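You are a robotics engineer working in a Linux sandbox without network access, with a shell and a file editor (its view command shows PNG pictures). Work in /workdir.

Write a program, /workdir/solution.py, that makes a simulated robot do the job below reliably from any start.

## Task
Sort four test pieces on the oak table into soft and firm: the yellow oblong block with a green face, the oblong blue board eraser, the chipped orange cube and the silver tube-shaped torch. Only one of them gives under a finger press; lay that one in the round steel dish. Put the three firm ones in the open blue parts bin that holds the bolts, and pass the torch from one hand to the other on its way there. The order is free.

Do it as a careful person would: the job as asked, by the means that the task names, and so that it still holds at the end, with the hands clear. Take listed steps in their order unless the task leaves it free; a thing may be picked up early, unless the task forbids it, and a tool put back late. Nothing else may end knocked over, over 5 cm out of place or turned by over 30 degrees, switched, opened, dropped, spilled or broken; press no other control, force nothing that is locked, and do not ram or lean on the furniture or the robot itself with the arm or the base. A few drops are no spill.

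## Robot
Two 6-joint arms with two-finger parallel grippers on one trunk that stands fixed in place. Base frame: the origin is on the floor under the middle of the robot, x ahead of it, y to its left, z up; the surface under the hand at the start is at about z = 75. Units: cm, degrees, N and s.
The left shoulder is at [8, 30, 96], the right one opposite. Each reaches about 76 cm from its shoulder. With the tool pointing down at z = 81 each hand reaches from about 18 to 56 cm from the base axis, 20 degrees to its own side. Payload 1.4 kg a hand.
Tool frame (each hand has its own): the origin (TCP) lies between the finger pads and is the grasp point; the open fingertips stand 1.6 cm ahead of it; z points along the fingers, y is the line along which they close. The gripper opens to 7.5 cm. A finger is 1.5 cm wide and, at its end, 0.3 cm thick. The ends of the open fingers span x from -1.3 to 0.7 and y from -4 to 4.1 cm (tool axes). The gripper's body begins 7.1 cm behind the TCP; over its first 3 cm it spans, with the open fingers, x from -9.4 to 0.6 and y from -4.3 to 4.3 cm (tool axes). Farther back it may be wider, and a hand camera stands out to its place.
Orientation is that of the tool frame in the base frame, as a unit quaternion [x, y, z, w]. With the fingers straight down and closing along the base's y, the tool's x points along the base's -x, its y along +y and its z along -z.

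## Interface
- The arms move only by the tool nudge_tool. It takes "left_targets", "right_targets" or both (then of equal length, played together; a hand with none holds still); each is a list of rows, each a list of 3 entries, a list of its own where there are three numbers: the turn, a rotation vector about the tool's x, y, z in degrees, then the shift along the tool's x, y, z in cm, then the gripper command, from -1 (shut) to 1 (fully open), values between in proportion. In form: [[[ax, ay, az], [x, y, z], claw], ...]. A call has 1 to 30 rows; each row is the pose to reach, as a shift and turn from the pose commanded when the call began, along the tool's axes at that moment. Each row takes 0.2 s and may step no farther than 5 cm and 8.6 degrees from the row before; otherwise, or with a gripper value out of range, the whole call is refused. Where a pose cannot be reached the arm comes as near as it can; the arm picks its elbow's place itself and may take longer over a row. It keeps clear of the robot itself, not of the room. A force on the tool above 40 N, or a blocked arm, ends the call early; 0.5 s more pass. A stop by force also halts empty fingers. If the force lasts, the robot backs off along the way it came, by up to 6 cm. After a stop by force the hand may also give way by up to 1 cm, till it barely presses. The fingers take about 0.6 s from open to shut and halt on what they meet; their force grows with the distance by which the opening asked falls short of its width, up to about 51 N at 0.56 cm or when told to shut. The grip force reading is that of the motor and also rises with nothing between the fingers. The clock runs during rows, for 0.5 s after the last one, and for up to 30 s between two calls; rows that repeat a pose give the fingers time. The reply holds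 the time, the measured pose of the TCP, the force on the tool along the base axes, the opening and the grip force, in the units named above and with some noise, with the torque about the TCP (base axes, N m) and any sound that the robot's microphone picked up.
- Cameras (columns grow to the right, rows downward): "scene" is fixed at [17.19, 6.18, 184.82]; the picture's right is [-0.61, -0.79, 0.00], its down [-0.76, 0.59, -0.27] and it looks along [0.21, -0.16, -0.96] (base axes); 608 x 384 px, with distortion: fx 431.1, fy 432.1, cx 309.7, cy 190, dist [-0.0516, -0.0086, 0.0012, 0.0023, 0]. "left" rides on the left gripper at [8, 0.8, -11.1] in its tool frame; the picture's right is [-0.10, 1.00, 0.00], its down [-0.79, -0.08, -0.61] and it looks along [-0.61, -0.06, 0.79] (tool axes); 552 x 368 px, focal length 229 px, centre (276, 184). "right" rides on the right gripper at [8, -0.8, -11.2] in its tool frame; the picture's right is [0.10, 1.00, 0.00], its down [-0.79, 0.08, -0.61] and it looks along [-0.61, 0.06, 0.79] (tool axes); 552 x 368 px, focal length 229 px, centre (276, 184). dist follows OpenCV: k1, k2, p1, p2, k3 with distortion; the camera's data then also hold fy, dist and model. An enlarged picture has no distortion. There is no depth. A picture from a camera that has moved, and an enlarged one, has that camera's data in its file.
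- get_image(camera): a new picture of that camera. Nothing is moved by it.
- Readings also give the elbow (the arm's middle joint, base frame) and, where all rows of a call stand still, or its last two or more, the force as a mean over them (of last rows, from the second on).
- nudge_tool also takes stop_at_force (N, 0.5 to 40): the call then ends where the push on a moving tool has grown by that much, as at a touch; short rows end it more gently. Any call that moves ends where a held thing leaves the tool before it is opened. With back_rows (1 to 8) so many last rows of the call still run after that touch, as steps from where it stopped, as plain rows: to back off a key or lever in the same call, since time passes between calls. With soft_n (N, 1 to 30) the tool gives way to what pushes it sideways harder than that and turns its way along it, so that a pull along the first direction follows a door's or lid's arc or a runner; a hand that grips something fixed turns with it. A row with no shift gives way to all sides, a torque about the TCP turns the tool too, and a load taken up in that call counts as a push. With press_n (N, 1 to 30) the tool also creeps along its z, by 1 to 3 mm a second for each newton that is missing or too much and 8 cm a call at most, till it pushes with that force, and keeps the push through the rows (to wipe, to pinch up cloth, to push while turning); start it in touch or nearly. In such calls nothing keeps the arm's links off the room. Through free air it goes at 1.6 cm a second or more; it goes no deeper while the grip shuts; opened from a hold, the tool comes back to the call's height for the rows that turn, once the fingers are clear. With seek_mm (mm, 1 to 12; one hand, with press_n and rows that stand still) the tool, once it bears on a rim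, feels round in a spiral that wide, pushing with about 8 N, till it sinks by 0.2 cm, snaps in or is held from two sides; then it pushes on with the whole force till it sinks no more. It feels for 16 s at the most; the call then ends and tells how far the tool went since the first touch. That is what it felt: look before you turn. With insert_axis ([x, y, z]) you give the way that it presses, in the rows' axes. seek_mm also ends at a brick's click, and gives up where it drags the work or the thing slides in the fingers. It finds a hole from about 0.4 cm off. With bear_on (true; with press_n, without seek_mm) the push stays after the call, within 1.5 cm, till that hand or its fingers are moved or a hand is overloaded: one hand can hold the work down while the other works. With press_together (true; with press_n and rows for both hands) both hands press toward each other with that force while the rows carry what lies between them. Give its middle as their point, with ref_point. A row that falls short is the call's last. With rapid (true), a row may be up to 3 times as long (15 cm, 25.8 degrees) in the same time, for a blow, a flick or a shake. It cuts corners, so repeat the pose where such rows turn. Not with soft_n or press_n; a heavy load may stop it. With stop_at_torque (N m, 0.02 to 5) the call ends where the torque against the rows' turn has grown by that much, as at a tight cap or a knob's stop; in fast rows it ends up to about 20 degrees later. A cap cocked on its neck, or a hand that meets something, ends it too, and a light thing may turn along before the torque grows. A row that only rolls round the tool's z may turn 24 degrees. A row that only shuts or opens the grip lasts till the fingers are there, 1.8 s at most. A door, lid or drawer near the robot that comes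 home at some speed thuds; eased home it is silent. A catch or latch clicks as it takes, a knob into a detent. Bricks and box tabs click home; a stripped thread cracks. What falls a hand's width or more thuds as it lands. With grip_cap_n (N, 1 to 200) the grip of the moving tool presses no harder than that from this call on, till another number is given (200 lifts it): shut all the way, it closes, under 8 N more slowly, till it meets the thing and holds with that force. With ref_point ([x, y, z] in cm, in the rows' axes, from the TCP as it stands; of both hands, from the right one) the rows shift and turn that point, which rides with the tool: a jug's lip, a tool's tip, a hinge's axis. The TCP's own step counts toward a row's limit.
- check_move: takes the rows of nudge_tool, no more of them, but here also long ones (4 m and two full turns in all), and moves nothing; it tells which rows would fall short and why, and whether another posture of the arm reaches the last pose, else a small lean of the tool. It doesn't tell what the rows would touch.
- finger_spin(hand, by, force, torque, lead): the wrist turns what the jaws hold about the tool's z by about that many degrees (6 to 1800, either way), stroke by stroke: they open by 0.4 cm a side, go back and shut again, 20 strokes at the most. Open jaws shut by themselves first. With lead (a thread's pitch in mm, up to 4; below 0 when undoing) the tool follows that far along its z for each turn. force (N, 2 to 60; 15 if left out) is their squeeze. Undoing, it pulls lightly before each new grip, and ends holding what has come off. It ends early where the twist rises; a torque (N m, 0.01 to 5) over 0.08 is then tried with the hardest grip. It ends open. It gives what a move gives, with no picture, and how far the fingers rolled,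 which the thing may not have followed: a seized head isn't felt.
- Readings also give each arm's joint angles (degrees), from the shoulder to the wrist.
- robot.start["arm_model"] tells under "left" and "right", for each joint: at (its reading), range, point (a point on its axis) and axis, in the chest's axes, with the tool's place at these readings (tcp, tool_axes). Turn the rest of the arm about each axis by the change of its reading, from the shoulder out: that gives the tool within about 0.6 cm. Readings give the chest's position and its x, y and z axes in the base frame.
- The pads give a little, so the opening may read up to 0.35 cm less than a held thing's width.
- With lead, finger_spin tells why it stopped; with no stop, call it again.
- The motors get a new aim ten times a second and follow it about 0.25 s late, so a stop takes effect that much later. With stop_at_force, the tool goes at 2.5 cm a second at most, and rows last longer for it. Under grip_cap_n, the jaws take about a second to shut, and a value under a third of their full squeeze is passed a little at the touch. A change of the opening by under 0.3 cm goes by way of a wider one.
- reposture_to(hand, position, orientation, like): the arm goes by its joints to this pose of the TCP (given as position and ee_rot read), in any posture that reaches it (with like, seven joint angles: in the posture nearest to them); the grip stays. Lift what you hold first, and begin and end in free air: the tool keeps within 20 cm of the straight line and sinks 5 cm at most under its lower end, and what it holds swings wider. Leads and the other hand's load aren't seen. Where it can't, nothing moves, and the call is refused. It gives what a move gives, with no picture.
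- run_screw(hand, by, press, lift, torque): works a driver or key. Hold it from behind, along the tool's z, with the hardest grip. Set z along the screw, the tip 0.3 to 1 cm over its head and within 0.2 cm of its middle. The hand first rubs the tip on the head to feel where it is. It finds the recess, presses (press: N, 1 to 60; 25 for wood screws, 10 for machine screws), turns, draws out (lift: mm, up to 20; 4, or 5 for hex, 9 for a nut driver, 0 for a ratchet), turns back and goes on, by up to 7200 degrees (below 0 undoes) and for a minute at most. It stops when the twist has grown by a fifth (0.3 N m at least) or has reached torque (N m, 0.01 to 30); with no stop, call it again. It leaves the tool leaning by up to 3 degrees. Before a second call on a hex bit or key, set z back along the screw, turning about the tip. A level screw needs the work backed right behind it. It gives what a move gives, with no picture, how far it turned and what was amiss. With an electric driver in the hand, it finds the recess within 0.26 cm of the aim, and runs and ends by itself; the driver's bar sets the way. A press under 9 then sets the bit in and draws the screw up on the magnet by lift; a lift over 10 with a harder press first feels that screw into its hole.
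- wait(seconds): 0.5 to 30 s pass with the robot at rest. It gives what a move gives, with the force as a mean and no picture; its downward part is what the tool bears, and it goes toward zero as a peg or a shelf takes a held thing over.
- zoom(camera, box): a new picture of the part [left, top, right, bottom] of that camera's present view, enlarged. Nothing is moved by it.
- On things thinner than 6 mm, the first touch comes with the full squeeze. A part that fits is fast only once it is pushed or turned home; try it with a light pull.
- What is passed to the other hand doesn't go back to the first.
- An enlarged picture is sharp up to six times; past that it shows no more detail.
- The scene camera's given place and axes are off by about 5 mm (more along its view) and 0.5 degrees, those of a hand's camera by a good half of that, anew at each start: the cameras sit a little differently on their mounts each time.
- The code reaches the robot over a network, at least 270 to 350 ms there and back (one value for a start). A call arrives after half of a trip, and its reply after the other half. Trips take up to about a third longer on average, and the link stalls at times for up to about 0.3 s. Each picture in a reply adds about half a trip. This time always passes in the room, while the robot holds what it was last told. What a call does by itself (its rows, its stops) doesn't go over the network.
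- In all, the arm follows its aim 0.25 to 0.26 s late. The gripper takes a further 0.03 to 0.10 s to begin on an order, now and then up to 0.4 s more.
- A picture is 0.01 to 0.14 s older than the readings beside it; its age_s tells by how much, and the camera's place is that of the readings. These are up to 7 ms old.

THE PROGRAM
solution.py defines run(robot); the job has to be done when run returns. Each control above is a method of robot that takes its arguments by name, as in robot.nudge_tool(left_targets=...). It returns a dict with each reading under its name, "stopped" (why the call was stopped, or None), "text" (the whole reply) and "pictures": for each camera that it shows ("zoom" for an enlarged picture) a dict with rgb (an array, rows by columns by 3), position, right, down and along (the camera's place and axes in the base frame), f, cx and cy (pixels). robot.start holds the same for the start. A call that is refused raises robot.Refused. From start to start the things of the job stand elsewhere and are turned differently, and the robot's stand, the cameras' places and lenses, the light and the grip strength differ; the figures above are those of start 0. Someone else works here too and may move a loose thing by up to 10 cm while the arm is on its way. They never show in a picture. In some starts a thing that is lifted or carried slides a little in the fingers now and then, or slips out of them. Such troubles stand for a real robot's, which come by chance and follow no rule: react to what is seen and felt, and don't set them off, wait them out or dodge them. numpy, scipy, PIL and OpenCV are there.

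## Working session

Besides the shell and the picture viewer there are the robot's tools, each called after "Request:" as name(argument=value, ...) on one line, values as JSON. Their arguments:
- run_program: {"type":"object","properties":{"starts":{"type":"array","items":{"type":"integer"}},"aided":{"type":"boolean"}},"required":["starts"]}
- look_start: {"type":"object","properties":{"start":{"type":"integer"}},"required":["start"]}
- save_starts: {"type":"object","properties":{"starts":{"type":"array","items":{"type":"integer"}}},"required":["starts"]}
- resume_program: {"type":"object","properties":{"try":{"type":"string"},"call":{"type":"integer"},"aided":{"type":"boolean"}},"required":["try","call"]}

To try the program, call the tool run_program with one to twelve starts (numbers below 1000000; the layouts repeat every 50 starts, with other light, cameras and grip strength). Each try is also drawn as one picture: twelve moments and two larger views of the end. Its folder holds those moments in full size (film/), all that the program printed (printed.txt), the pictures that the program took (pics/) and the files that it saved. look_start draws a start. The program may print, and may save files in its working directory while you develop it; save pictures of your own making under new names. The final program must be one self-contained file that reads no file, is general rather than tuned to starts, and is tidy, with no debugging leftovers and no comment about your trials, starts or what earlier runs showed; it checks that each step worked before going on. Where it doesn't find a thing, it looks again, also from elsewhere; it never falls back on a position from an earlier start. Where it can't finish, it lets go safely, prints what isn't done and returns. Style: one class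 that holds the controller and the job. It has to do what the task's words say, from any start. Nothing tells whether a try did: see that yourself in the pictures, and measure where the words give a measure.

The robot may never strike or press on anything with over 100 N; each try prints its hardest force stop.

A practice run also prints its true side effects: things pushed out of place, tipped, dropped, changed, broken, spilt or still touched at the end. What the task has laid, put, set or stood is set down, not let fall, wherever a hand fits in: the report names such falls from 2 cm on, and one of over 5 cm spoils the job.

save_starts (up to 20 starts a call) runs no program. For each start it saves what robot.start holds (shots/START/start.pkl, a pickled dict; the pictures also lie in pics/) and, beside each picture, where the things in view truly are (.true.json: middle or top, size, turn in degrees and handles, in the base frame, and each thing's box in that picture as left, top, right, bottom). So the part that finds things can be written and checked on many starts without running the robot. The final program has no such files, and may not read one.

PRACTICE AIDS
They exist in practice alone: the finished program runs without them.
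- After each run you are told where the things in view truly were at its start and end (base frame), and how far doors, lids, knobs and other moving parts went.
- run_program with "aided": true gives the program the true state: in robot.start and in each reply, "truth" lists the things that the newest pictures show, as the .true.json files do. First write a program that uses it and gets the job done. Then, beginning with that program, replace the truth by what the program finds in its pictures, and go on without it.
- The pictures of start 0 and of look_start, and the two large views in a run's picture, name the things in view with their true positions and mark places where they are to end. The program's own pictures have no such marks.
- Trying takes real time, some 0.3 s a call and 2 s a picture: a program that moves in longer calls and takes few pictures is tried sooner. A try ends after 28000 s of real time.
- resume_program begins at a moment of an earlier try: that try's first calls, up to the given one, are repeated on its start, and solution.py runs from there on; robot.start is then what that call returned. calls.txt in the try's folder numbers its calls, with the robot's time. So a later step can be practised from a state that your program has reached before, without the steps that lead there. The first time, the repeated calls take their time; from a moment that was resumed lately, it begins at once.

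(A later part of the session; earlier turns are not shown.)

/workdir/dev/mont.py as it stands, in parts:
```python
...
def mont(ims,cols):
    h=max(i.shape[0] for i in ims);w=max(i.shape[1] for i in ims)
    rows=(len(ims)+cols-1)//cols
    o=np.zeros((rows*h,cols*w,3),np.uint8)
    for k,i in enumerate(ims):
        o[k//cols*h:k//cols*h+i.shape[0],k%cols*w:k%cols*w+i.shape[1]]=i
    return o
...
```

```bash
cd /workdir && cat > dev/base.py <<'E'
import numpy as np, cv2, pickle, time, os
from scipy.spatial.transform import Rotation as Rot
DOWN=np.diag([-1.,1.,-1.])
def rot(ax,deg):
    ax=np.eye(3)['xyz'.index(ax)] if isinstance(ax,str) else np.asarray(ax,float)
    return Rot.from_rotvec(ax*np.radians(deg)).as_matrix()
def ori(yaw=0,tilt=0,roll=0):
    return rot('z',yaw)@rot('x',roll)@rot('y',-tilt)@DOWN
class B:
    def __init__(s,robot):
        s.r=robot;s.last=robot.start;s.claw={'left':1,'right':1};s.log=[]
    def pose(s,h):
        return np.array(s.last[h+'_position']),Rot.from_quat(s.last[h+'_ee_rot']).as_matrix()
    def go(s,step=3.,turn=7.,hold=0,**kw):
        tg={h:kw.pop(h) for h in('left','right') if h in kw}
        n=1;rel={}
        for h,(p,R) in tg.items():
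            p0,R0=s.pose(h);d=R0.T@(np.array(p)-p0);w=Rot.from_matrix(R0.T@R).as_rotvec(degrees=True)
            rel[h]=(w,d);n=max(n,int(np.ceil(np.linalg.norm(d)/step)),int(np.ceil(np.linalg.norm(w)/turn)))
        n=min(n,30-hold)
        a={h+'_targets':[[list(map(float,w*min(k,n)/n)),list(map(float,d*min(k,n)/n)),s.claw[h]] for k in range(1,n+1+hold)] for h,(w,d) in rel.items()}
        s.last=s.r.nudge_tool(**a,**kw)
        for h,(p,R) in tg.items():
            p0,R0=s.pose(h)
            print('go',h,np.round(p,1),'err',np.round(p0-p,2),np.round(Rot.from_matrix(R0@R.T).as_rotvec(degrees=True),1),'F',s.last[h+'_ft_force'],'q',s.last[h+'_joint angles'],s.last['stopped'],'t',s.last['time_s'])
        return s.last
    def grip(s,h,claw,n=1,**kw):
        s.claw[h]=claw
        s.last=s.r.nudge_tool(**{h+'_targets':[[[0,0,0],[0,0,0],claw]]*n},**kw)
        print('grip',h,claw,kw,s.last[h+'_gripper_width'],s.last[h+'_finger_force'],s.last[h+'_position'],s.last['stopped'],'t',s.last['time_s'])
        return s.last
    def snap(s,cam,tag=''):
        o=s.r.get_image(camera=cam);s.log.append((tag,cam,o,s.last));return o
    def zoom(s,P,half,tag=''):
        c=s.r.start['pictures']['scene'];d=np.array(P)-c['position'];z=d@c['along']
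        u=c['cx']+c['f']*(d@c['right'])/z;v=c['cy']+c['f']*(d@c['down'])/z;r=half*c['f']/z
        box=[int(max(0,u-r*1.3)),int(max(0,v-r)),int(min(608,u+r*1.3)),int(min(384,v+r))]
        try:o=s.r.zoom(camera='scene',box=box)
        except s.r.Refused as e:
            print('refused',box,e);return
        s.log.append((tag,'zoom',o,s.last));return o
    def save(s):
        pickle.dump((s.r.start,s.log),open('log.pkl','wb'))
E
cat dev/base.py > solution.py; cat >> solution.py <<'E'
def run(robot):
    print(os.getcwd(),os.path.exists('/workdir/dev/base.py'))
    b=B(robot)
    t=time.time()
    o=b.go(left=([28,42,100],ori(20)),right=([38,-8,98],ori(30,30)))
    print(time.time()-t,list(o.keys()),list(o['pictures']));print(o['text'])
    o=robot.check_move(right_targets=[[[0,0,0],[0,0,5],1],[[0,0,0],[-50,0,5],1]]);print(o)
    t=time.time();o=b.snap('scene');print(time.time()-t,list(o.keys()));print(o['text'])
    b.snap('right');b.snap('left')
    for k,(p,R) in enumerate([([50,0,105],ori(35,90)),([50,0,105],ori(35,90)@rot('z',90)),([50,0,105],ori(35,90)),([50,0,105],ori(35,90)@rot('z',-90))]):
        b.go(right=(p,R));b.go(right=(p,R))
        if k==2: b.grip('right',-1)
        o=b.zoom(np.array(p)-R[:,2]*10,17,f'g{k}')
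        if k==0: print(o['text'],{a:(v if a!='rgb' else v.shape) for a,v in o['pictures']['zoom'].items()})
        b.snap('left');b.snap('right')
    b.save()
E
```

```text
(no output)
```

Request:
run_program(starts=[12], aided=true)

```text
start 12: the program ran to its end; ended at 30 s after 26 calls; force stops 0; side effects: none; picture: runs/002_start12/film.png
truly, at the start (base frame, cm): sponge middle [41.4, -14.9, 76.6]; parts dish top [58.3, -16.5, 76.4], turned -74.0 degrees; torch middle [46.5, 29.1, 77.2], turned -42.0 degrees; blue parts bin top [60.0, 3.0, 75.2], turned -90.0 degrees; board eraser middle [36.6, 4.3, 76.5], turned -71.0 degrees; chipped orange cube middle [33.1, -5.7, 76.5], turned 177.0 degrees; turntable power switch middle [40.2, -50.0, 82.3], turned to 0.0 degrees (shut 0.0, open 60.0); turntable mode switch middle [40.2, -55.5, 82.3], turned to 0.0 degrees (shut 0.0, open 60.0); turntable speed switch middle [40.2, -61.0, 82.3], turned to 0.0 degrees (shut 0.0, open 60.0); turntable reset button middle [40.2, -66.5, 81.7], slid to -0.0 (shut 0.0, open 0.3); turntable start button middle [40.2, -72.0, 81.7], slid to -0.0 (shut 0.0, open 0.3); turntable disc middle [54.5, -61.0, 82.2], turned to 0.0 degrees (shut 0.0, open 360.0); bolt middle [55.4, 3.0, 76.2], turned -90.0 degrees; bolt middle [58.6, 3.0, 76.2], turned -90.0 degrees; blue parts bin middle [60.0, 3.0, 79.5], turned -90.0 degrees; bolt middle [61.8, 3.0, 76.2], turned -90.0 degrees
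truly, at the end (base frame, cm): sponge middle [41.4, -14.9, 76.6]; parts dish top [58.3, -16.5, 76.4], turned -74.0 degrees; torch middle [46.5, 29.1, 77.2], turned -42.0 degrees; blue parts bin top [60.0, 3.0, 75.2], turned -90.0 degrees; board eraser middle [36.6, 4.3, 76.5], turned -71.0 degrees; blue parts bin middle [60.0, 3.0, 79.5], turned -90.0 degrees; bolt middle [55.4, 3.0, 76.2], turned -90.0 degrees; bolt middle [58.6, 3.0, 76.2], turned -90.0 degrees; bolt middle [61.8, 3.0, 76.2], turned -90.0 degrees; bolt middle [65.0, 3.0, 76.2], turned -90.0 degrees; steel parts dish middle [58.3, -16.5, 77.1], turned -74.0 degrees; hex key middle [59.5, 39.0, 75.2], turned -86.0 degrees; green practice cube middle [59.3, 49.7, 76.8], turned -88.0 degrees; blue practice cube middle [59.3, 53.5, 76.8], turned -90.0 degrees; red practice cube middle [59.3, 57.3, 76.8], turned -92.0 degrees; cube tray middle [61.2, 53.5, 75.8], turned -90.0 degrees
truly, parts that move: turntable power switch turns from 0 (shut) to 60 (open) degrees: 0 at the start, 0 to 0 on the way, 0 at the end; turntable mode switch turns from 0 (shut) to 60 (open) degrees: 0 at the start, 0 to 0 on the way, 0 at the end; turntable speed switch turns from 0 (shut) to 60 (open) degrees: 0 at the start, 0 to 0 on the way, 0 at the end; turntable reset button slides from 0 (shut) to 3 (open) mm: -0 at the start, -0 to -0 on the way, -0 at the end; turntable start button slides from 0 (shut) to 3 (open) mm: -0 at the start, -0 to -0 on the way, -0 at the end; turntable disc turns from 0 (shut) to 360 (open) degrees: 0 at the start, 0 to 0 on the way, 0 at the end
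3.0, 79.5], 'size': [15.0, 20.0, 9.0], 'yaw': -90.0, 'tilt': 0, 'foot_top_z': [75.0, 84.0]}, {'name': 'bolt', 'centre': [61.8, 3.0, 76.2], 'size': [5.8, 2.0, 1.7], 'yaw': -90.0, 'tilt': 0, 'foot_top_z': [75.3, 77.0]}, {'name': 'bolt', 'centre': [65.0, 3.0, 76.2], 'size': [5.8, 2.0, 1.7], 'yaw': -90.0, 'tilt': 0, 'foot_top_z': [75.3, 77.0]}, {'name': 'hex key', 'centre': [59.5, 39.0, 75.2], 'size': [9.5, 3.6, 0.5], 'yaw': -86.0, 'tilt': 0, 'foot_top_z': [75.0, 75.5], 'handles': [[57.9, 39.8, 75.2]]}, {'name': 'green practice cube', 'centre': [59.3, 49.7, 76.8], 'size': [3.0, 3.0, 3.0], 'yaw': -88.0, 'tilt': 0, 'foot_top_z': [75.3, 78.3]}, {'name': 'blue practice cube', 'centre': [59.3, 53.5, 76.8], 'size': [3.0, 3.0, 3.0], 'yaw': -90.0, 'tilt': 0, 'foot_top_z': [75.3, 78.3]}, {'name': 'red practice cube', 'centre': [59.3, 57.3, 76.8], 'size': [3.0, 3.0, 3.0], 'yaw': -92.0, 'tilt': 0, 'foot_top_z': [75.3, 78.3]}], 'pictures': {}}
1.0236754417419434 ['stopped', 'text', 'taken', 'truth', 'pictures']
taken
go right [ 50   0 105] err [0.21 0.18 0.75] [ 0.4 -1.  -0.2] F [0.8, 1.0, 3.0] q [34.1, 11.6, 0.0, 120.9, -43.4, 89.4, -0.2] None t 8.1
go right [ 50   0 105] err [ 0.    0.13 -0.03] [-0.2 -0.2 -0.2] F [-1.0, -0.8, 3.0] q [34.3, 11.7, 0.0, 121.8, -43.5, 89.5, -0.2] None t 9.2
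2.38 times; it has an f, cx and cy of its own {'position': array([ 42.17,   2.59, 182.2 ]), 'right': array([-0.8327,  0.5537,  0.    ]), 'down': array([ 0.5476,  0.8234, -0.1486]), 'along': array([-0.0823, -0.1237, -0.9889]), 'f': 867.8, 'cx': 354.8, 'cy': 143.9, 'age_s': 0.119, 'rgb': (384, 608, 3)}
go right [ 50   0 105] err [ 0.06 -0.06 -0.12] [-0.2  0.1  0.1] F [-0.6, 1.1, 4.2] q [27.0, 18.0, 0.0, 125.4, -53.0, 81.9, 89.9] None t 14.2
go right [ 50   0 105] err [ 0.03 -0.07 -0.07] [0.  0.2 0.1] F [0.8, 0.7, 1.6] q [27.0, 18.0, 0.0, 125.5, -53.2, 81.9, 90.1] None t 15.2
go right [ 50   0 105] err [ 0.02 -0.01 -1.39] [-0.3  1.3  0.3] F [1.3, 0.6, -1.7] q [33.8, 12.8, 0.0, 122.6, -44.2, 88.5, 0.4] None t 20.2
go right [ 50   0 105] err [-0.07 -0.02  0.01] [-0.1 -0.  -0. ] F [1.3, -1.0, -2.6] q [34.0, 11.4, 0.0, 121.9, -43.3, 89.0, -0.1] None t 21.3
grip right -1 {} 0.0 41.3 [49.92, -0.04, 104.97] None t 22.8
go right [ 50   0 105] err [ 0.09 -0.07  1.43] [ 0.8 -1.4  0.1] F [0.4, 0.4, 2.4] q [40.6, 16.7, 0.0, 125.1, -53.5, 95.5, -90.2] None t 27.7
go right [ 50   0 105] err [-0.05  0.06  0.22] [ 0.1 -0.3  0.2] F [1.4, -0.5, 3.3] q [40.9, 17.6, 0.0, 125.8, -53.7, 95.7, -90.1] None t 28.8
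```

```bash
cd /workdir && ls -R runs/002_start12 | head -70; cut -c1-600 runs/002_start12/printed.txt | head -40; cat runs/002_start12/calls.txt | cut -c1-150 | head
```

```text
runs/002_start12:
calls.txt
film
film.png
log.pkl
pics
printed.txt
solution.py

runs/002_start12/film:
00_0s.png
01_4s.png
02_4s.png
03_9s.png
04_9s.png
05_15s.png
06_15s.png
07_21s.png
08_21s.png
09_28s.png
10_28s.png
11_30s.png

runs/002_start12/pics:
000_left.json
000_left.png
000_right.json
000_right.png
000_scene.json
000_scene.png
003_scene.json
003_scene.png
004_right.json
004_right.png
005_left.json
005_left.png
008_zoom.json
008_zoom.png
010_left.json
010_left.png
011_right.json
011_right.png
015_zoom.json
015_zoom.png
016_left.json
016_left.png
017_right.json
017_right.png
022_zoom.json
022_zoom.png
023_left.json
023_left.png
024_right.json
024_right.png
028_zoom.json
028_zoom.png
029_left.json
029_left.png
030_right.json
030_right.png
/workdir/runs/002_start12 True
go left [ 28  42 100] err [-0.35 -0.26 -0.04] [0.1 0.4 0.1] F [-4.3, -2.7, -2.9] q [-27.1, 4.2, 0.0, 95.9, 80.2, 90.1, -6.9] None t 3.5
go right [38 -8 98] err [-0.3  -0.2   0.05] [0.1 0.5 0.2] F [-4.5, -3.3, -3.3] q [34.9, 7.1, 0.0, 99.2, 44.2, 92.1, 4.3] None t 3.5
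2.0923361778259277 ['stopped', 'text', 'time_s', 'left_position', 'left_ee_rot', 'left_ft_force', 'left_ft_torque', 'left_gripper_width', 'left_finger_force', 'left_joint angles', 'left_elbow', 'right_position', 'right_ee_rot', 'right_ft_force', 'right_ft_torque', 'right_gripper_width', 'right_finger_force', 'right_joint angles', 'right_elbow', "left joints allow a turn about the tool's z of", "right joints allow a turn about the tool's z of", 'chest position', 'chest axes', 'truth', 'pictures'] []
time_s: 3.5
left_position: [27.65, 41.74, 99.96]
left_ee_rot: [-0.175, 0.985, 0.001, -0.003]
left_ft_force: [-4.3, -2.7, -2.9]
left_ft_torque: [-0.01, 0.03, 0.03]
left_gripper_width: 7.49
left_finger_force: 0.1
left_joint angles: [-27.1, 4.2, 0.0, 95.9, 80.2, 90.1, -6.9]
left_elbow: [9.52, 31.79, 122.31]
right_position: [37.7, -8.2, 98.05]
right_ee_rot: [-0.251, 0.934, 0.069, 0.246]
right_ft_force: [-4.5, -3.3, -3.3]
right_ft_torque: [-0.02, 0.05, 0.01]
right_gripper_width: 7.49
right_finger_force: 0.1
right_joint angles: [34.9, 7.1, 0.0, 99.2, 44.2, 92.1, 4.3]
right_elbow: [10.31, -27.01, 122.19]
left joints allow a turn about the tool's z of: [110.0, -130.0]
right joints allow a turn about the tool's z of: [110.0, -120.0]
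chest position: [-0.0, 0.01, 96.0]
chest axes: [[1.0, 0.0, 0.0], [0.0, 1.0, 0.0], [0.0, 0.0, 1.0]]
{'stopped': None, 'text': "right hand would fall short: row 2 (row 2: the arm can't take that pose from this posture; short by 35.6 cm and 0.0 degrees; no clear posture reaches the last pose from here)", 'right hand would fall short': "row 2 (row 2: the arm can't take that pose from this posture; short by 35.6 cm and 0.0 degrees; no clear posture reaches the last pose from here)", 'truth': [{'name': 'sponge', 'centre': [41.4, -14.9, 76.6], 'corners': [[44.7, -19.2, 75.3], [44.0, -10.2, 75.3], [38.1, -10.7, 75.3], [38.7, -19.6, 76.7]], 'top_z': 78.2}, {'name': 'parts dish', 'top': [58.3, -16.5,
1.0236754417419434 ['stopped', 'text', 'taken', 'truth', 'pictures']
taken
go right [ 50   0 105] err [0.21 0.18 0.75] [ 0.4 -1.  -0.2] F [0.8, 1.0, 3.0] q [34.1, 11.6, 0.0, 120.9, -43.4, 89.4, -0.2] None t 8.1
go right [ 50   0 105] err [ 0.    0.13 -0.03] [-0.2 -0.2 -0.2] F [-1.0, -0.8, 3.0] q [34.3, 11.7, 0.0, 121.8, -43.5, 89.5, -0.2] None t 9.2
2.38 times; it has an f, cx and cy of its own {'position': array([ 42.17,   2.59, 182.2 ]), 'right': array([-0.8327,  0.5537,  0.    ]), 'down': array([ 0.5476,  0.8234, -0.1486]), 'along': array([-0.0823, -0.1237, -0.9889]), 'f': 867.8, 'cx': 354.8, 'cy': 143.9, 'age_s': 0.119, 'rgb': (384, 608, 3)}
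go right [ 50   0 105] err [ 0.06 -0.06 -0.12] [-0.2  0.1  0.1] F [-0.6, 1.1, 4.2] q [27.0, 18.0, 0.0, 125.4, -53.0, 81.9, 89.9] None t 14.2
go right [ 50   0 105] err [ 0.03 -0.07 -0.07] [0.  0.2 0.1] F [0.8, 0.7, 1.6] q [27.0, 18.0, 0.0, 125.5, -53.2, 81.9, 90.1] None t 15.2
go right [ 50   0 105] err [ 0.02 -0.01 -1.39] [-0.3  1.3  0.3] F [1.3, 0.6, -1.7] q [33.8, 12.8, 0.0, 122.6, -44.2, 88.5, 0.4] None t 20.2
go right [ 50   0 105] err [-0.07 -0.02  0.01] [-0.1 -0.  -0. ] F [1.3, -1.0, -2.6] q [34.0, 11.4, 0.0, 121.9, -43.3, 89.0, -0.1] None t 21.3
grip right -1 {} 0.0 41.3 [49.92, -0.04, 104.97] None t 22.8
go right [ 50   0 105] err [ 0.09 -0.07  1.43] [ 0.8 -1.4  0.1] F [0.4, 0.4, 2.4] q [40.6, 16.7, 0.0, 125.1, -53.5, 95.5, -90.2] None t 27.7
go right [ 50   0 105] err [-0.05  0.06  0.22] [ 0.1 -0.3  0.2] F [1.4, -0.5, 3.3] q [40.9, 17.6, 0.0, 125.8, -53.7, 95.7, -90.1] None t 28.8
1 3.5 s nudge_tool
2 3.9 s check_move
3 4.2 s get_image
4 4.8 s get_image
5 5.3 s get_image
6 8.1 s nudge_tool
7 9.2 s nudge_tool
8 9.5 s zoom
9 10.0 s get_image
10 10.5 s get_image
```

View /workdir/runs/002_start12/film.png

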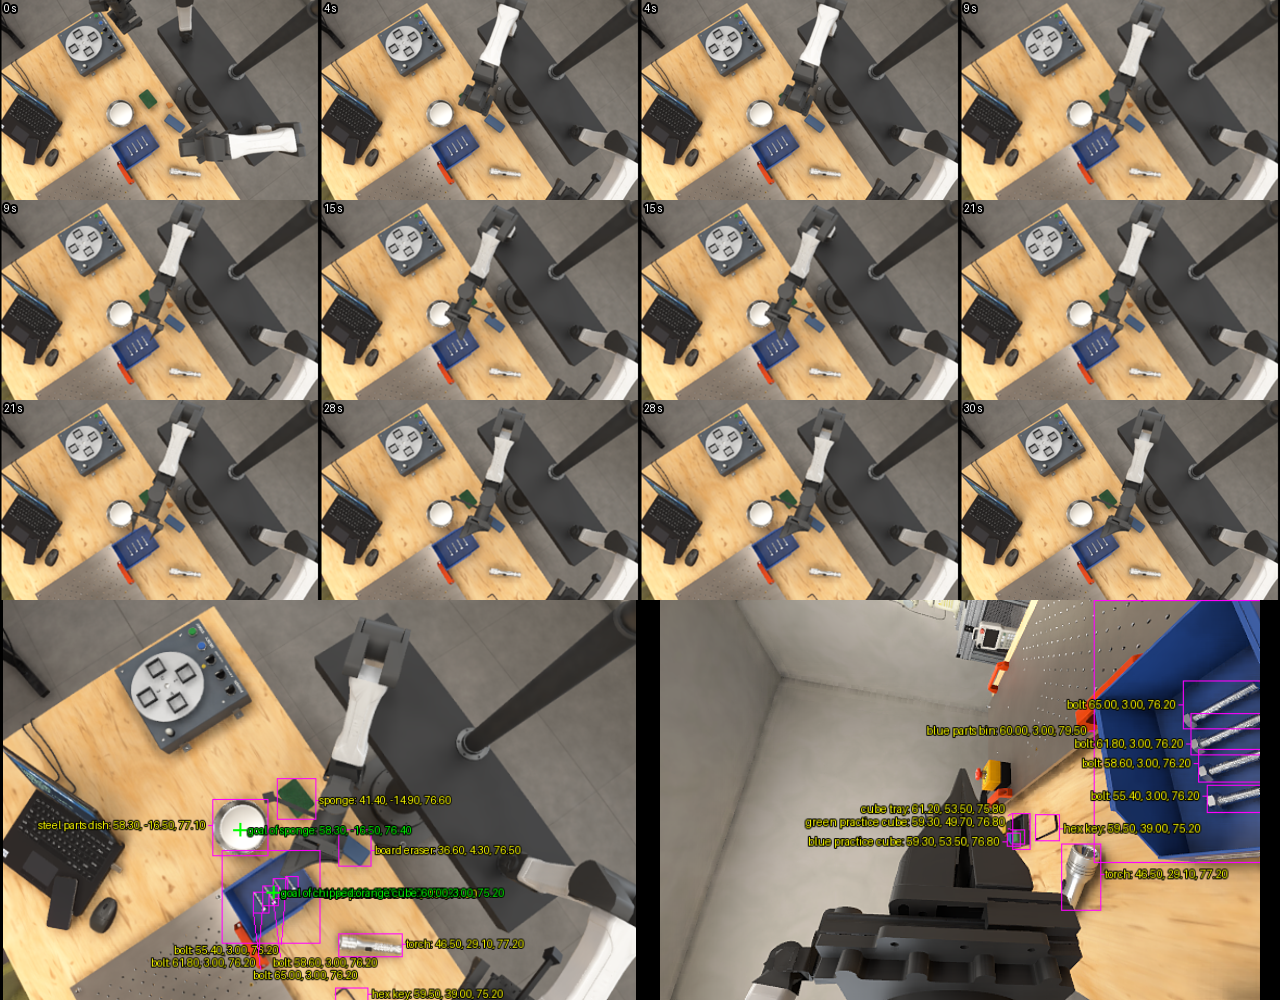

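```bash
cd /workdir && cat > dev/cam.py <<'E'
import numpy as np,cv2
from scipy.spatial.transform import Rotation as Rot
def proj(c,P):
    d=np.asarray(P,float)-c['position'];z=d@c['along'];x=d@c['right']/z;y=d@c['down']/z
    if c.get('dist') is not None:
        k1,k2,p1,p2,k3=c['dist'];r=x*x+y*y;g=1+k1*r+k2*r*r+k3*r**3
        x,y=x*g+2*p1*x*y+p2*(r+2*x*x),y*g+p1*(r+2*y*y)+2*p2*x*y
    return np.stack([c['cx']+c['f']*x,c['cy']+c.get('fy',c['f'])*y],-1)
def warp(c,O,U,V,ur,vr,res):
    u=np.arange(ur[0],ur[1],res);v=np.arange(vr[0],vr[1],res)
    P=np.asarray(O)+u[None,:,None]*np.asarray(U)+v[:,None,None]*np.asarray(V)
    m=proj(c,P).astype(np.float32)-0.5
    return cv2.remap(np.ascontiguousarray(c['rgb'][...,::-1]),m[...,0],m[...,1],cv2.INTER_CUBIC)
def grid(im,ur,vr,res,st=2):
    for u in range(int(np.ceil(ur[0]/st)*st),int(ur[1]),st):
        x=int((u-ur[0])/res);cv2.putText(im,str(u),(x-8,10),0,0.35,(0,255,255))
        for v in range(int(np.ceil(vr[0]/st)*st),int(vr[1]),st):
            y=int((v-vr[0])/res);cv2.circle(im,(x,y),1,(0,0,255) if u==0 or v==0 else(0,255,0),-1);cv2.putText(im,str(v),(0,y+4),0,0.35,(0,255,255))
    return im
def pose(l,h): return np.array(l[h+'_position']),Rot.from_quat(l[h+'_ee_rot']).as_matrix()
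E
python3 - <<'E'
import sys;sys.path.insert(0,'dev')
from cam import *;from mont import mont;import pickle
st,log=pickle.load(open('runs/002_start12/log.pkl','rb'))
ims=[]
for tag,cam,o,l in log:
    if cam!='zoom':continue
    p,R=pose(l,'right');c=o['pictures']['zoom']
    if tag in('g0','g2'): im=warp(c,p-R[:,0]*3,R[:,2],R[:,1],(-28,6),(-13,13),0.045)
    else: im=warp(c,p,R[:,2],R[:,0],(-28,6),(-13,13),0.045)
    im=(255*(im/255.)**0.6).astype(np.uint8)
    ims.append(grid(im,(-28,6),(-13,13),0.045))
cv2.imwrite('view/a.png',mont(ims,2))
E
```

```text
(no output)
```

View /workdir/view/a.png

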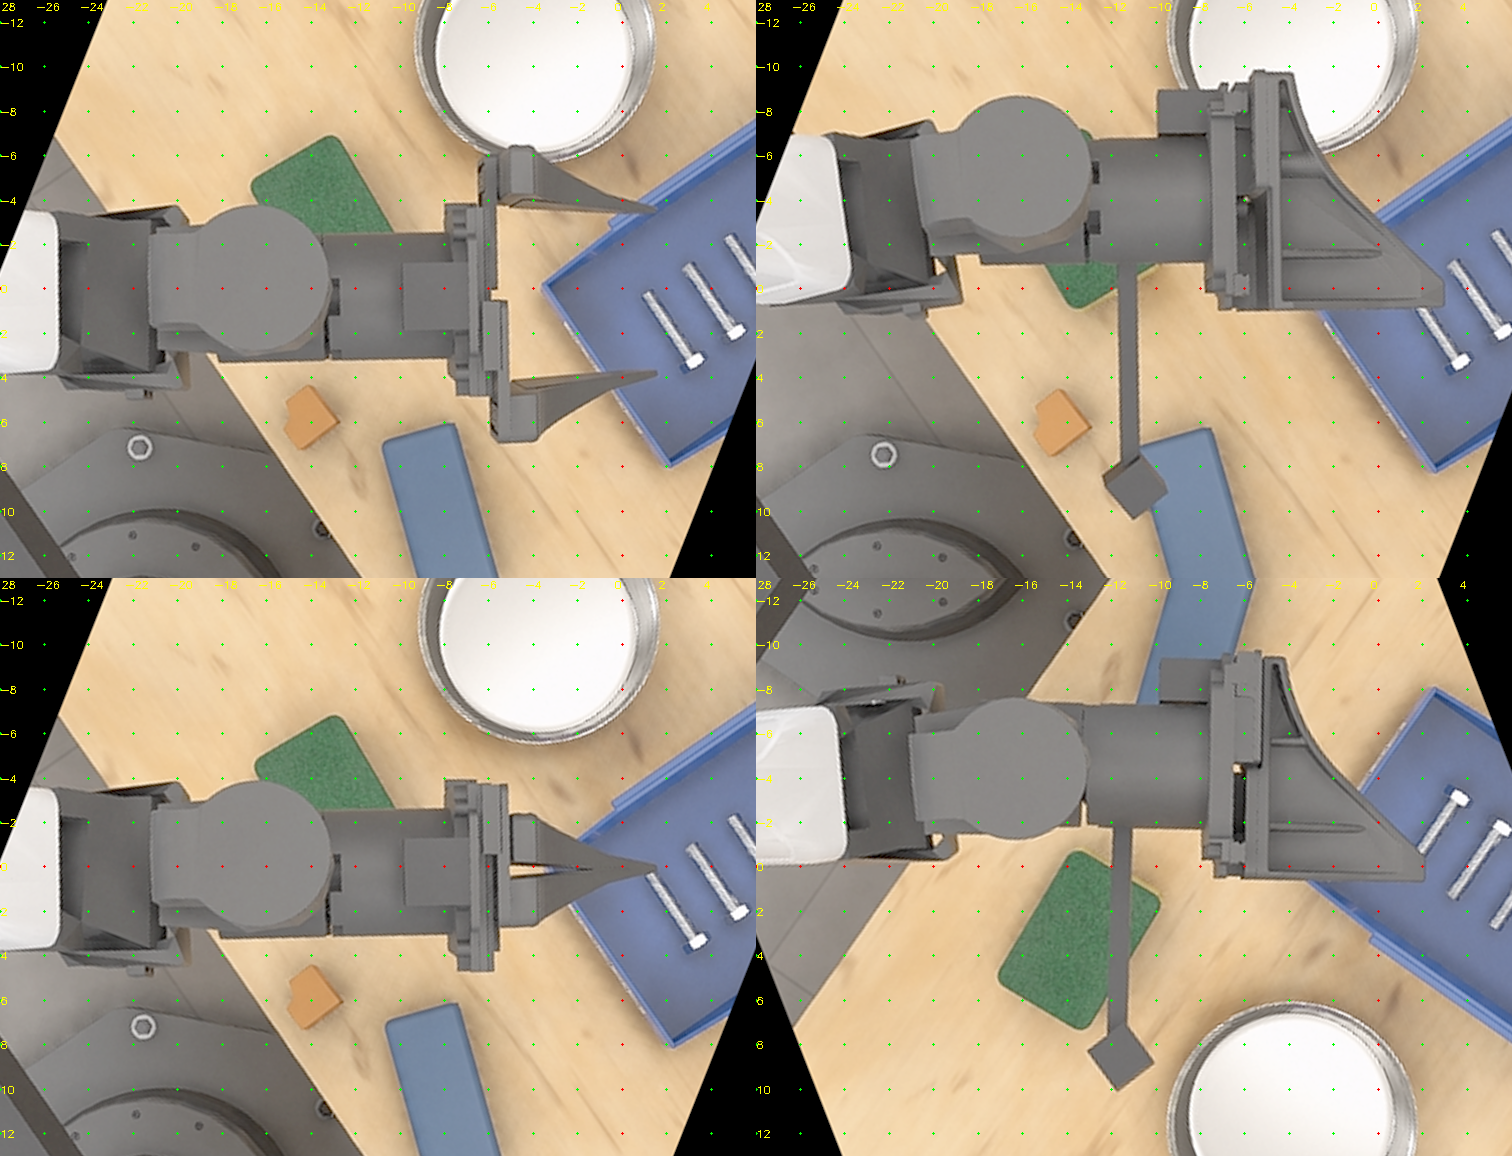

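```bash
cd /workdir && cat dev/base.py > solution.py; cat >> solution.py <<'E'
def run(robot):
    b=B(robot)
    b.go(left=([20,54,100],ori(50,10)),right=([20,-54,100],ori(-50,10)))
    o=b.snap('scene','all')
    T={t['name']:t for t in o['truth']}
    P={n:np.array(t.get('centre',t.get('top'))) for n,t in T.items()}
    for n,h in[('sponge',9),('board eraser',9),('chipped orange cube',9),('torch',10),('blue parts bin',15),('parts dish',10)]:
        b.zoom(P[n],h,n)
    for y in(-22,22): b.zoom([42,y,75],28,'tile')
    c=P['blue parts bin']
    b.go(right=([32,-25,95],ori(20,20)),left=([32,25,95],ori(-20,20)))
    b.snap('right','a');b.snap('left','a')
    b.go(right=([c[0]-12,c[1]-10,92],ori(30,30)))
    b.snap('right','bin')
    b.go(right=([c[0]-4,c[1]-3,90],ori(0,30,15)))
    b.snap('right','bin');b.snap('scene','bin')
    d=P['parts dish']
    b.go(right=([d[0]-2,d[1],86],ori(10,30)),left=([c[0]-10,c[1]+16,88],ori(-70,25)))
    b.snap('right','dish');b.snap('left','bin')
    t=P['torch'];yaw=(T['torch']['yaw']+90)%180-90
    k=np.array(T['sponge']['corners']);e=[k[1]-k[0],k[2]-k[1]];e=max(e,key=lambda v:np.hypot(*v[:2]));sy=(np.degrees(np.arctan2(e[1],e[0]))+70)%180-70
    s=P['sponge']
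    for h in(10,5):
        b.go(right=(s+[0,0,h],ori(sy,20)),left=(t+[0,0,h],ori(yaw,20)))
        b.go(right=(s+[0,0,h],ori(sy,20)),left=(t+[0,0,h],ori(yaw,20)))
        b.snap('right','sponge');o=b.snap('left','torch')
    b.go(right=(s+[0,0,0.6],ori(sy,20)),left=(t+[0,0,0.2],ori(yaw,20)),step=1)
    b.snap('right','sponge');o=b.snap('left','torch')
    for h in('left','right'):
        for f in(3,6,12,25,200):
            b.grip(h,-1,grip_cap_n=f)
        b.snap(h,'held')
    b.grip('right',-1,grip_cap_n=8)
    b.go(right=(s+[0,0,10],ori(sy,20)),left=(t+[0,0,10],ori(yaw,20)),step=1)
    b.snap('right','up');o=b.snap('left','up')
    o=b.snap('scene','up')
    print([t for t in o['truth'] if t['name'] in('sponge','torch')])
    b.save()
E
```

```text
(no output)
```

Request:
run_program(starts=[0,13], aided=true)

```text
start 0: the program ran to its end; ended at 56 s after 49 calls; force stops 0; side effects: torch is still touched; sponge is still touched; picture: runs/003_start0/film.png
truly, at the start (base frame, cm): sponge middle [30.0, -25.4, 76.6]; parts dish top [56.2, -29.0, 76.4], turned 110.0 degrees; torch middle [48.1, 24.4, 77.2], turned 147.0 degrees; blue parts bin top [55.0, 3.0, 75.2], turned -90.0 degrees; board eraser middle [32.8, -1.0, 76.5], turned -142.0 degrees; chipped orange cube middle [26.5, -10.5, 76.5], turned -11.0 degrees; hex key middle [54.5, 39.0, 75.2], turned -86.0 degrees; turntable power switch middle [35.2, -50.0, 82.3], turned to 0.0 degrees (shut 0.0, open 60.0); steel parts dish middle [56.2, -29.0, 77.1], turned 110.0 degrees; green practice cube middle [54.3, 49.7, 76.8], turned -88.0 degrees; bolt middle [50.4, 3.0, 76.2], turned -90.0 degrees; bolt middle [53.6, 3.0, 76.2], turned -90.0 degrees; blue parts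 bin middle [55.0, 3.0, 79.5], turned -90.0 degrees; blue practice cube middle [54.3, 53.5, 76.8], turned -90.0 degrees; turntable mode switch middle [35.2, -55.5, 82.3], turned to 0.0 degrees (shut 0.0, open 60.0); bolt middle [56.8, 3.0, 76.2], turned -90.0 degrees
truly, at the end (base frame, cm): sponge middle [30.0, -25.5, 85.3]; parts dish top [56.2, -29.0, 76.4], turned 110.0 degrees; torch middle [47.3, 24.5, 85.0], turned 146.0 degrees; blue parts bin top [55.0, 3.0, 75.2], turned -90.0 degrees; board eraser middle [32.8, -1.0, 76.5], turned -142.0 degrees; chipped orange cube middle [26.5, -10.5, 76.5], turned -11.0 degrees; hex key middle [54.5, 39.0, 75.2], turned -86.0 degrees; bolt middle [50.4, 3.0, 76.2], turned -90.0 degrees; bolt middle [53.6, 3.0, 76.2], turned -90.0 degrees; blue parts bin middle [55.0, 3.0, 79.5], turned -90.0 degrees; bolt middle [56.8, 3.0, 76.2], turned -90.0 degrees; turntable power switch middle [35.2, -50.0, 82.3], turned to 0.0 degrees (shut 0.0, open 60.0); bolt middle [60.0, 3.0, 76.2], turned -90.0 degrees; green practice cube middle [54.3, 49.7, 76.8], turned -88.0 degrees; steel parts dish middle [56.2, -29.0, 77.1], turned 110.0 degrees; turntable mode switch middle [35.2, -55.5, 82.3], turned to 0.0 degrees (shut 0.0, open 60.0)
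truly, parts that move: turntable power switch turns from 0 (shut) to 60 (open) degrees: 0 at the start, 0 to 0 on the way, 0 at the end; turntable mode switch turns from 0 (shut) to 60 (open) degrees: 0 at the start, 0 to 0 on the way, 0 at the end; turntable speed switch turns from 0 (shut) to 60 (open) degrees: 0 at the start, 0 to 0 on the way, 0 at the end; turntable reset button slides from 0 (shut) to 3 (open) mm: -0 at the start, -0 to -0 on the way, -0 at the end; turntable start button slides from 0 (shut) to 3 (open) mm: -0 at the start, -0 to -0 on the way, -0 at the end; turntable disc turns from 0 (shut) to 360 (open) degrees: 0 at the start, 0 to 0 on the way, 0 at the end
] q [6.8, 28.9, 0.0, 92.5, 40.8, 81.5, -24.9] None t 24.1
go right [ 30.  -25.4  86.6] err [ 0.01  0.08 -0.02] [ 0.1 -0.1  0.4] F [3.8, -1.5, 0.2] q [7.6, -3.9, 0.0, 134.3, 41.6, 71.6, -65.9] None t 24.1
go left [48.1 24.4 82.2] err [0.51 0.   0.25] [ 0.1 -0.6  0.1] F [0.9, -0.7, 3.1] q [6.7, 33.5, 0.0, 97.2, 30.7, 81.5, -24.9] None t 26.2
go right [ 30.  -25.4  81.6] err [-0.01  0.15  0.32] [ 0.  -0.3  0.4] F [2.2, -0.6, 2.0] q [7.9, 2.5, 0.0, 140.6, 28.5, 71.6, -65.7] None t 26.2
go left [48.1 24.4 82.2] err [-0.24  0.05 -0.5 ] [0.1 0.4 0.1] F [-2.8, -1.4, 0.0] q [6.6, 33.5, 0.0, 99.0, 29.8, 81.4, -24.8] None t 27.2
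go right [ 30.  -25.4  81.6] err [-0.12  0.14 -0.07] [0.1 0.1 0.3] F [-0.4, -0.5, 1.5] q [7.8, 3.2, 0.0, 141.0, 27.7, 71.6, -65.4] None t 27.2
go left [48.1 24.4 77.4] err [ 0.24 -0.01  0.46] [ 0.1 -0.6  0.1] F [4.8, -0.6, 0.1] q [6.7, 38.2, 0.0, 101.4, 21.8, 81.4, -24.9] None t 30.0
go right [ 30.  -25.4  77.2] err [-0.1  -0.03 -0.08] [ 0.  -0.2 -0.4] F [0.0, 1.5, 1.4] q [7.4, 12.0, 0.0, 145.0, 14.6, 71.6, -65.3] None t 30.0
grip left -1 {'grip_cap_n': 3} 3.03 6.3 [48.1, 24.45, 77.66] None t 35.4
grip left -1 {'grip_cap_n': 6} 3.03 5.8 [48.11, 24.45, 77.66] None t 36.4
grip left -1 {'grip_cap_n': 12} 2.99 9.3 [48.12, 24.49, 77.67] None t 37.9
grip left -1 {'grip_cap_n': 25} 2.96 24.3 [48.11, 24.45, 77.66] None t 38.8
grip left -1 {'grip_cap_n': 200} 2.92 49.2 [48.11, 24.46, 77.66] None t 40.3
grip right -1 {'grip_cap_n': 3} 5.95 2.5 [29.71, -25.47, 76.99] None t 42.9
grip right -1 {'grip_cap_n': 6} 5.44 4.8 [29.72, -25.47, 76.99] None t 44.4
grip right -1 {'grip_cap_n': 12} 4.59 6.8 [29.76, -25.49, 77.0] None t 45.9
grip right -1 {'grip_cap_n': 25} 3.26 12.8 [29.79, -25.51, 77.0] None t 47.0
grip right -1 {'grip_cap_n': 200} 1.56 46.9 [29.9, -25.48, 77.19] None t 48.3
grip right -1 {'grip_cap_n': 8} 2.92 13.1 [29.83, -25.44, 77.13] None t 50.9
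go left [48.1 24.4 87.2] err [-0.78  0.17 -1.6 ] [0.2 2.3 0.2] F [0.3, 0.6, -4.0] q [6.5, 30.4, 0.0, 94.0, 39.8, 81.3, -24.8] None t 54.2
go right [ 30.  -25.4  86.6] err [-0.19 -0.12 -0.52] [-0.1  1.  -0.1] F [0.2, 0.4, -1.9] q [7.3, -3.0, 0.0, 134.6, 41.2, 71.7, -65.7] None t 54.2
[{'name': 'sponge', 'centre': [30.0, -25.5, 85.3], 'corners': [[34.0, -22.4, 84.1], [27.9, -20.7, 84.2], [25.8, -28.8, 84.2], [32.0, -30.5, 84.1]], 'top_z': 87.2}, {'name': 'torch', 'centre': [47.3, 24.5, 85.0], 'size': [16.7, 4.4, 4.4], 'yaw': 146.0, 'tilt': 3, 'foot_top_z': [82.5, 87.6], 'handles': [[49.3, 23.3, 84.5]]}]

start 13: the program ran to its end; ended at 62 s after 49 calls; force stops 0; side effects: torch is still touched; sponge is still touched; picture: runs/003_start13/film.png
truly, at the start (base frame, cm): sponge middle [33.6, -23.6, 76.6]; parts dish top [53.0, -18.2, 76.4], turned -69.0 degrees; torch middle [50.9, 28.3, 77.2], turned 42.0 degrees; blue parts bin top [55.0, 8.0, 75.2], turned -90.0 degrees; board eraser middle [31.1, 7.7, 76.5], turned -172.0 degrees; chipped orange cube middle [29.9, -4.0, 76.5], turned -91.0 degrees; hex key middle [54.5, 44.0, 75.2], turned -86.0 degrees; steel parts dish middle [53.0, -18.2, 77.1], turned -69.0 degrees; bolt middle [50.4, 8.0, 76.2], turned -90.0 degrees; turntable power switch middle [35.2, -45.0, 82.3], turned to 0.0 degrees (shut 0.0, open 60.0); bolt middle [53.6, 8.0, 76.2], turned -90.0 degrees; blue parts bin middle [55.0, 8.0, 79.5], turned -90.0 degrees; green practice cube middle [54.3, 54.7, 76.8], turned -88.0 degrees; bolt middle [56.8, 8.0, 76.2], turned -90.0 degrees
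truly, at the end (base frame, cm): sponge middle [33.1, -23.7, 84.9]; parts dish top [53.0, -18.2, 76.4], turned -69.0 degrees; torch middle [50.0, 28.5, 85.1], turned 41.0 degrees; blue parts bin top [55.0, 8.0, 75.2], turned -90.0 degrees; board eraser middle [31.1, 7.7, 76.5], turned -172.0 degrees; chipped orange cube middle [29.9, -4.0, 76.5], turned -91.0 degrees; hex key middle [54.5, 44.0, 75.2], turned -86.0 degrees; turntable power switch middle [35.2, -45.0, 82.3], turned to 0.0 degrees (shut 0.0, open 60.0); bolt middle [50.4, 8.0, 76.2], turned -90.0 degrees; bolt middle [53.6, 8.0, 76.2], turned -90.0 degrees; blue parts bin middle [55.0, 8.0, 79.5], turned -90.0 degrees; steel parts dish middle [53.0, -18.2, 77.1], turned -69.0 degrees; bolt middle [56.8, 8.0, 76.2], turned -90.0 degrees; bolt middle [60.0, 8.0, 76.2], turned -90.0 degrees; turntable mode switch middle [35.2, -50.5, 82.3], turned to 0.0 degrees (shut 0.0, open 60.0); green practice cube middle [54.3, 54.7, 76.8], turned -88.0 degrees
truly, parts that move: turntable power switch turns from 0 (shut) to 60 (open) degrees: 0 at the start, 0 to 0 on the way, 0 at the end; turntable speed switch turns from 0 (shut) to 60 (open) degrees: 0 at the start, 0 to 0 on the way, 0 at the end; turntable mode switch turns from 0 (shut) to 60 (open) degrees: 0 at the start, 0 to 0 on the way, 0 at the end; turntable reset button slides from 0 (shut) to 3 (open) mm: -0 at the start, -0 to -0 on the way, -0 at the end; turntable start button slides from 0 (shut) to 3 (open) mm: -0 at the start, -0 to -0 on the way, -0 at the end; turntable disc turns from 0 (shut) to 360 (open) degrees: 0 at the start, 0 to 0 on the way, 0 at the end
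 q [3.6, 36.3, 0.0, 80.6, 49.1, 104.3, 44.0] None t 28.0
go right [ 33.6 -23.6  86.6] err [-0.02 -0.05  0.02] [-0.1 -0.3  0.1] F [2.1, 2.0, 0.2] q [9.9, 8.8, 0.0, 120.6, 53.5, 70.3, -99.6] None t 28.0
go left [50.9 28.3 82.2] err [ 0.23 -0.01  0.51] [0.  0.  0.2] F [-0.1, -0.9, 1.4] q [3.6, 39.6, 0.0, 85.8, 40.4, 104.3, 44.0] None t 30.4
go right [ 33.6 -23.6  81.6] err [ 0.12 -0.01  0.5 ] [ 0.1 -0.7  0.1] F [1.7, 1.6, 1.1] q [9.9, 14.2, 0.0, 125.9, 42.5, 70.3, -99.6] None t 30.4
go left [50.9 28.3 82.2] err [-0.02  0.02 -0.12] [0.1 0.2 0.3] F [3.4, -1.0, 1.0] q [3.6, 39.7, 0.0, 87.2, 39.0, 104.3, 44.0] None t 31.4
go right [ 33.6 -23.6  81.6] err [-0.11 -0.04 -0.12] [-0.1  0.3  0.2] F [-3.4, -0.5, 1.5] q [10.0, 15.4, 0.0, 126.2, 41.9, 70.3, -99.6] None t 31.4
go left [50.9 28.3 77.4] err [0.1  0.08 0.07] [-0.  -0.5  0.2] F [-0.2, -0.2, 3.2] q [3.5, 44.1, 0.0, 91.2, 29.8, 104.3, 43.9] None t 34.5
go right [ 33.6 -23.6  77.2] err [0.02 0.03 0.02] [-0.   0.1  0.2] F [-0.4, -0.1, 2.6] q [10.0, 22.5, 0.0, 129.0, 31.9, 70.3, -99.6] None t 34.5
grip left -1 {'grip_cap_n': 3} 3.04 6.7 [50.92, 28.45, 77.18] None t 40.1
grip left -1 {'grip_cap_n': 6} 3.04 6.8 [50.92, 28.45, 77.18] None t 41.2
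grip left -1 {'grip_cap_n': 12} 3.0 10.5 [50.92, 28.47, 77.19] None t 42.8
grip left -1 {'grip_cap_n': 25} 2.97 25.0 [50.92, 28.45, 77.18] None t 44.3
grip left -1 {'grip_cap_n': 200} 2.94 53.1 [50.92, 28.46, 77.19] None t 45.4
grip right -1 {'grip_cap_n': 3} 6.07 2.1 [33.47, -23.6, 77.04] None t 48.0
grip right -1 {'grip_cap_n': 6} 5.71 3.8 [33.46, -23.57, 77.05] None t 49.5
grip right -1 {'grip_cap_n': 12} 4.62 6.9 [33.46, -23.51, 77.03] None t 51.2
grip right -1 {'grip_cap_n': 25} 3.2 12.8 [33.5, -23.55, 77.09] None t 52.9
grip right -1 {'grip_cap_n': 200} 1.55 49.1 [33.57, -23.54, 77.28] None t 54.5
grip right -1 {'grip_cap_n': 8} 3.1 11.9 [33.6, -23.59, 77.28] None t 56.9
go left [50.9 28.3 87.2] err [-0.83  0.03 -2.05] [0.1 3.2 0. ] F [0.1, -0.7, -4.6] q [3.6, 38.2, 0.0, 82.1, 48.6, 104.1, 43.9] None t 59.9
go right [ 33.6 -23.6  86.6] err [-0.44 -0.08 -0.84] [-0.3  1.   0. ] F [-0.2, 0.8, -2.2] q [10.0, 10.1, 0.0, 121.4, 52.8, 70.3, -99.5] None t 59.9
[{'name': 'sponge', 'centre': [33.1, -23.7, 84.9], 'corners': [[37.4, -26.6, 83.8], [34.9, -18.9, 83.8], [28.8, -21.0, 83.9], [31.3, -28.6, 83.7]], 'top_z': 86.8}, {'name': 'torch', 'centre': [50.0, 28.5, 85.1], 'size': [16.7, 4.4, 4.4], 'yaw': 41.0, 'tilt': 4, 'foot_top_z': [82.4, 87.7], 'handles': [[48.2, 26.9, 84.7]]}]
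```

```bash
cd /workdir && python3 - <<'E'
import sys;sys.path.insert(0,'dev')
from cam import *;from mont import mont;import pickle
st,log=pickle.load(open('runs/003_start0/log.pkl','rb'))
ims=[np.ascontiguousarray(o['pictures'][cam]['rgb'][...,::-1]) for tag,cam,o,l in log]
print([(i,x[0],x[1]) for i,x in enumerate(log)])
cv2.imwrite('view/a.png',mont(ims[:9],3))
cv2.imwrite('view/b.png',mont([cv2.rotate(ims[i],cv2.ROTATE_180) for i in(9,11,12,14,15,18,19,20,21)],3))
E
```

```text
[(0, 'all', 'scene'), (1, 'sponge', 'zoom'), (2, 'board eraser', 'zoom'), (3, 'chipped orange cube', 'zoom'), (4, 'torch', 'zoom'), (5, 'blue parts bin', 'zoom'), (6, 'parts dish', 'zoom'), (7, 'tile', 'zoom'), (8, 'tile', 'zoom'), (9, 'a', 'right'), (10, 'a', 'left'), (11, 'bin', 'right'), (12, 'bin', 'right'), (13, 'bin', 'scene'), (14, 'dish', 'right'), (15, 'bin', 'left'), (16, 'sponge', 'right'), (17, 'torch', 'left'), (18, 'sponge', 'right'), (19, 'torch', 'left'), (20, 'sponge', 'right'), (21, 'torch', 'left'), (22, 'held', 'left'), (23, 'held', 'right'), (24, 'up', 'right'), (25, 'up', 'left'), (26, 'up', 'scene')]
```

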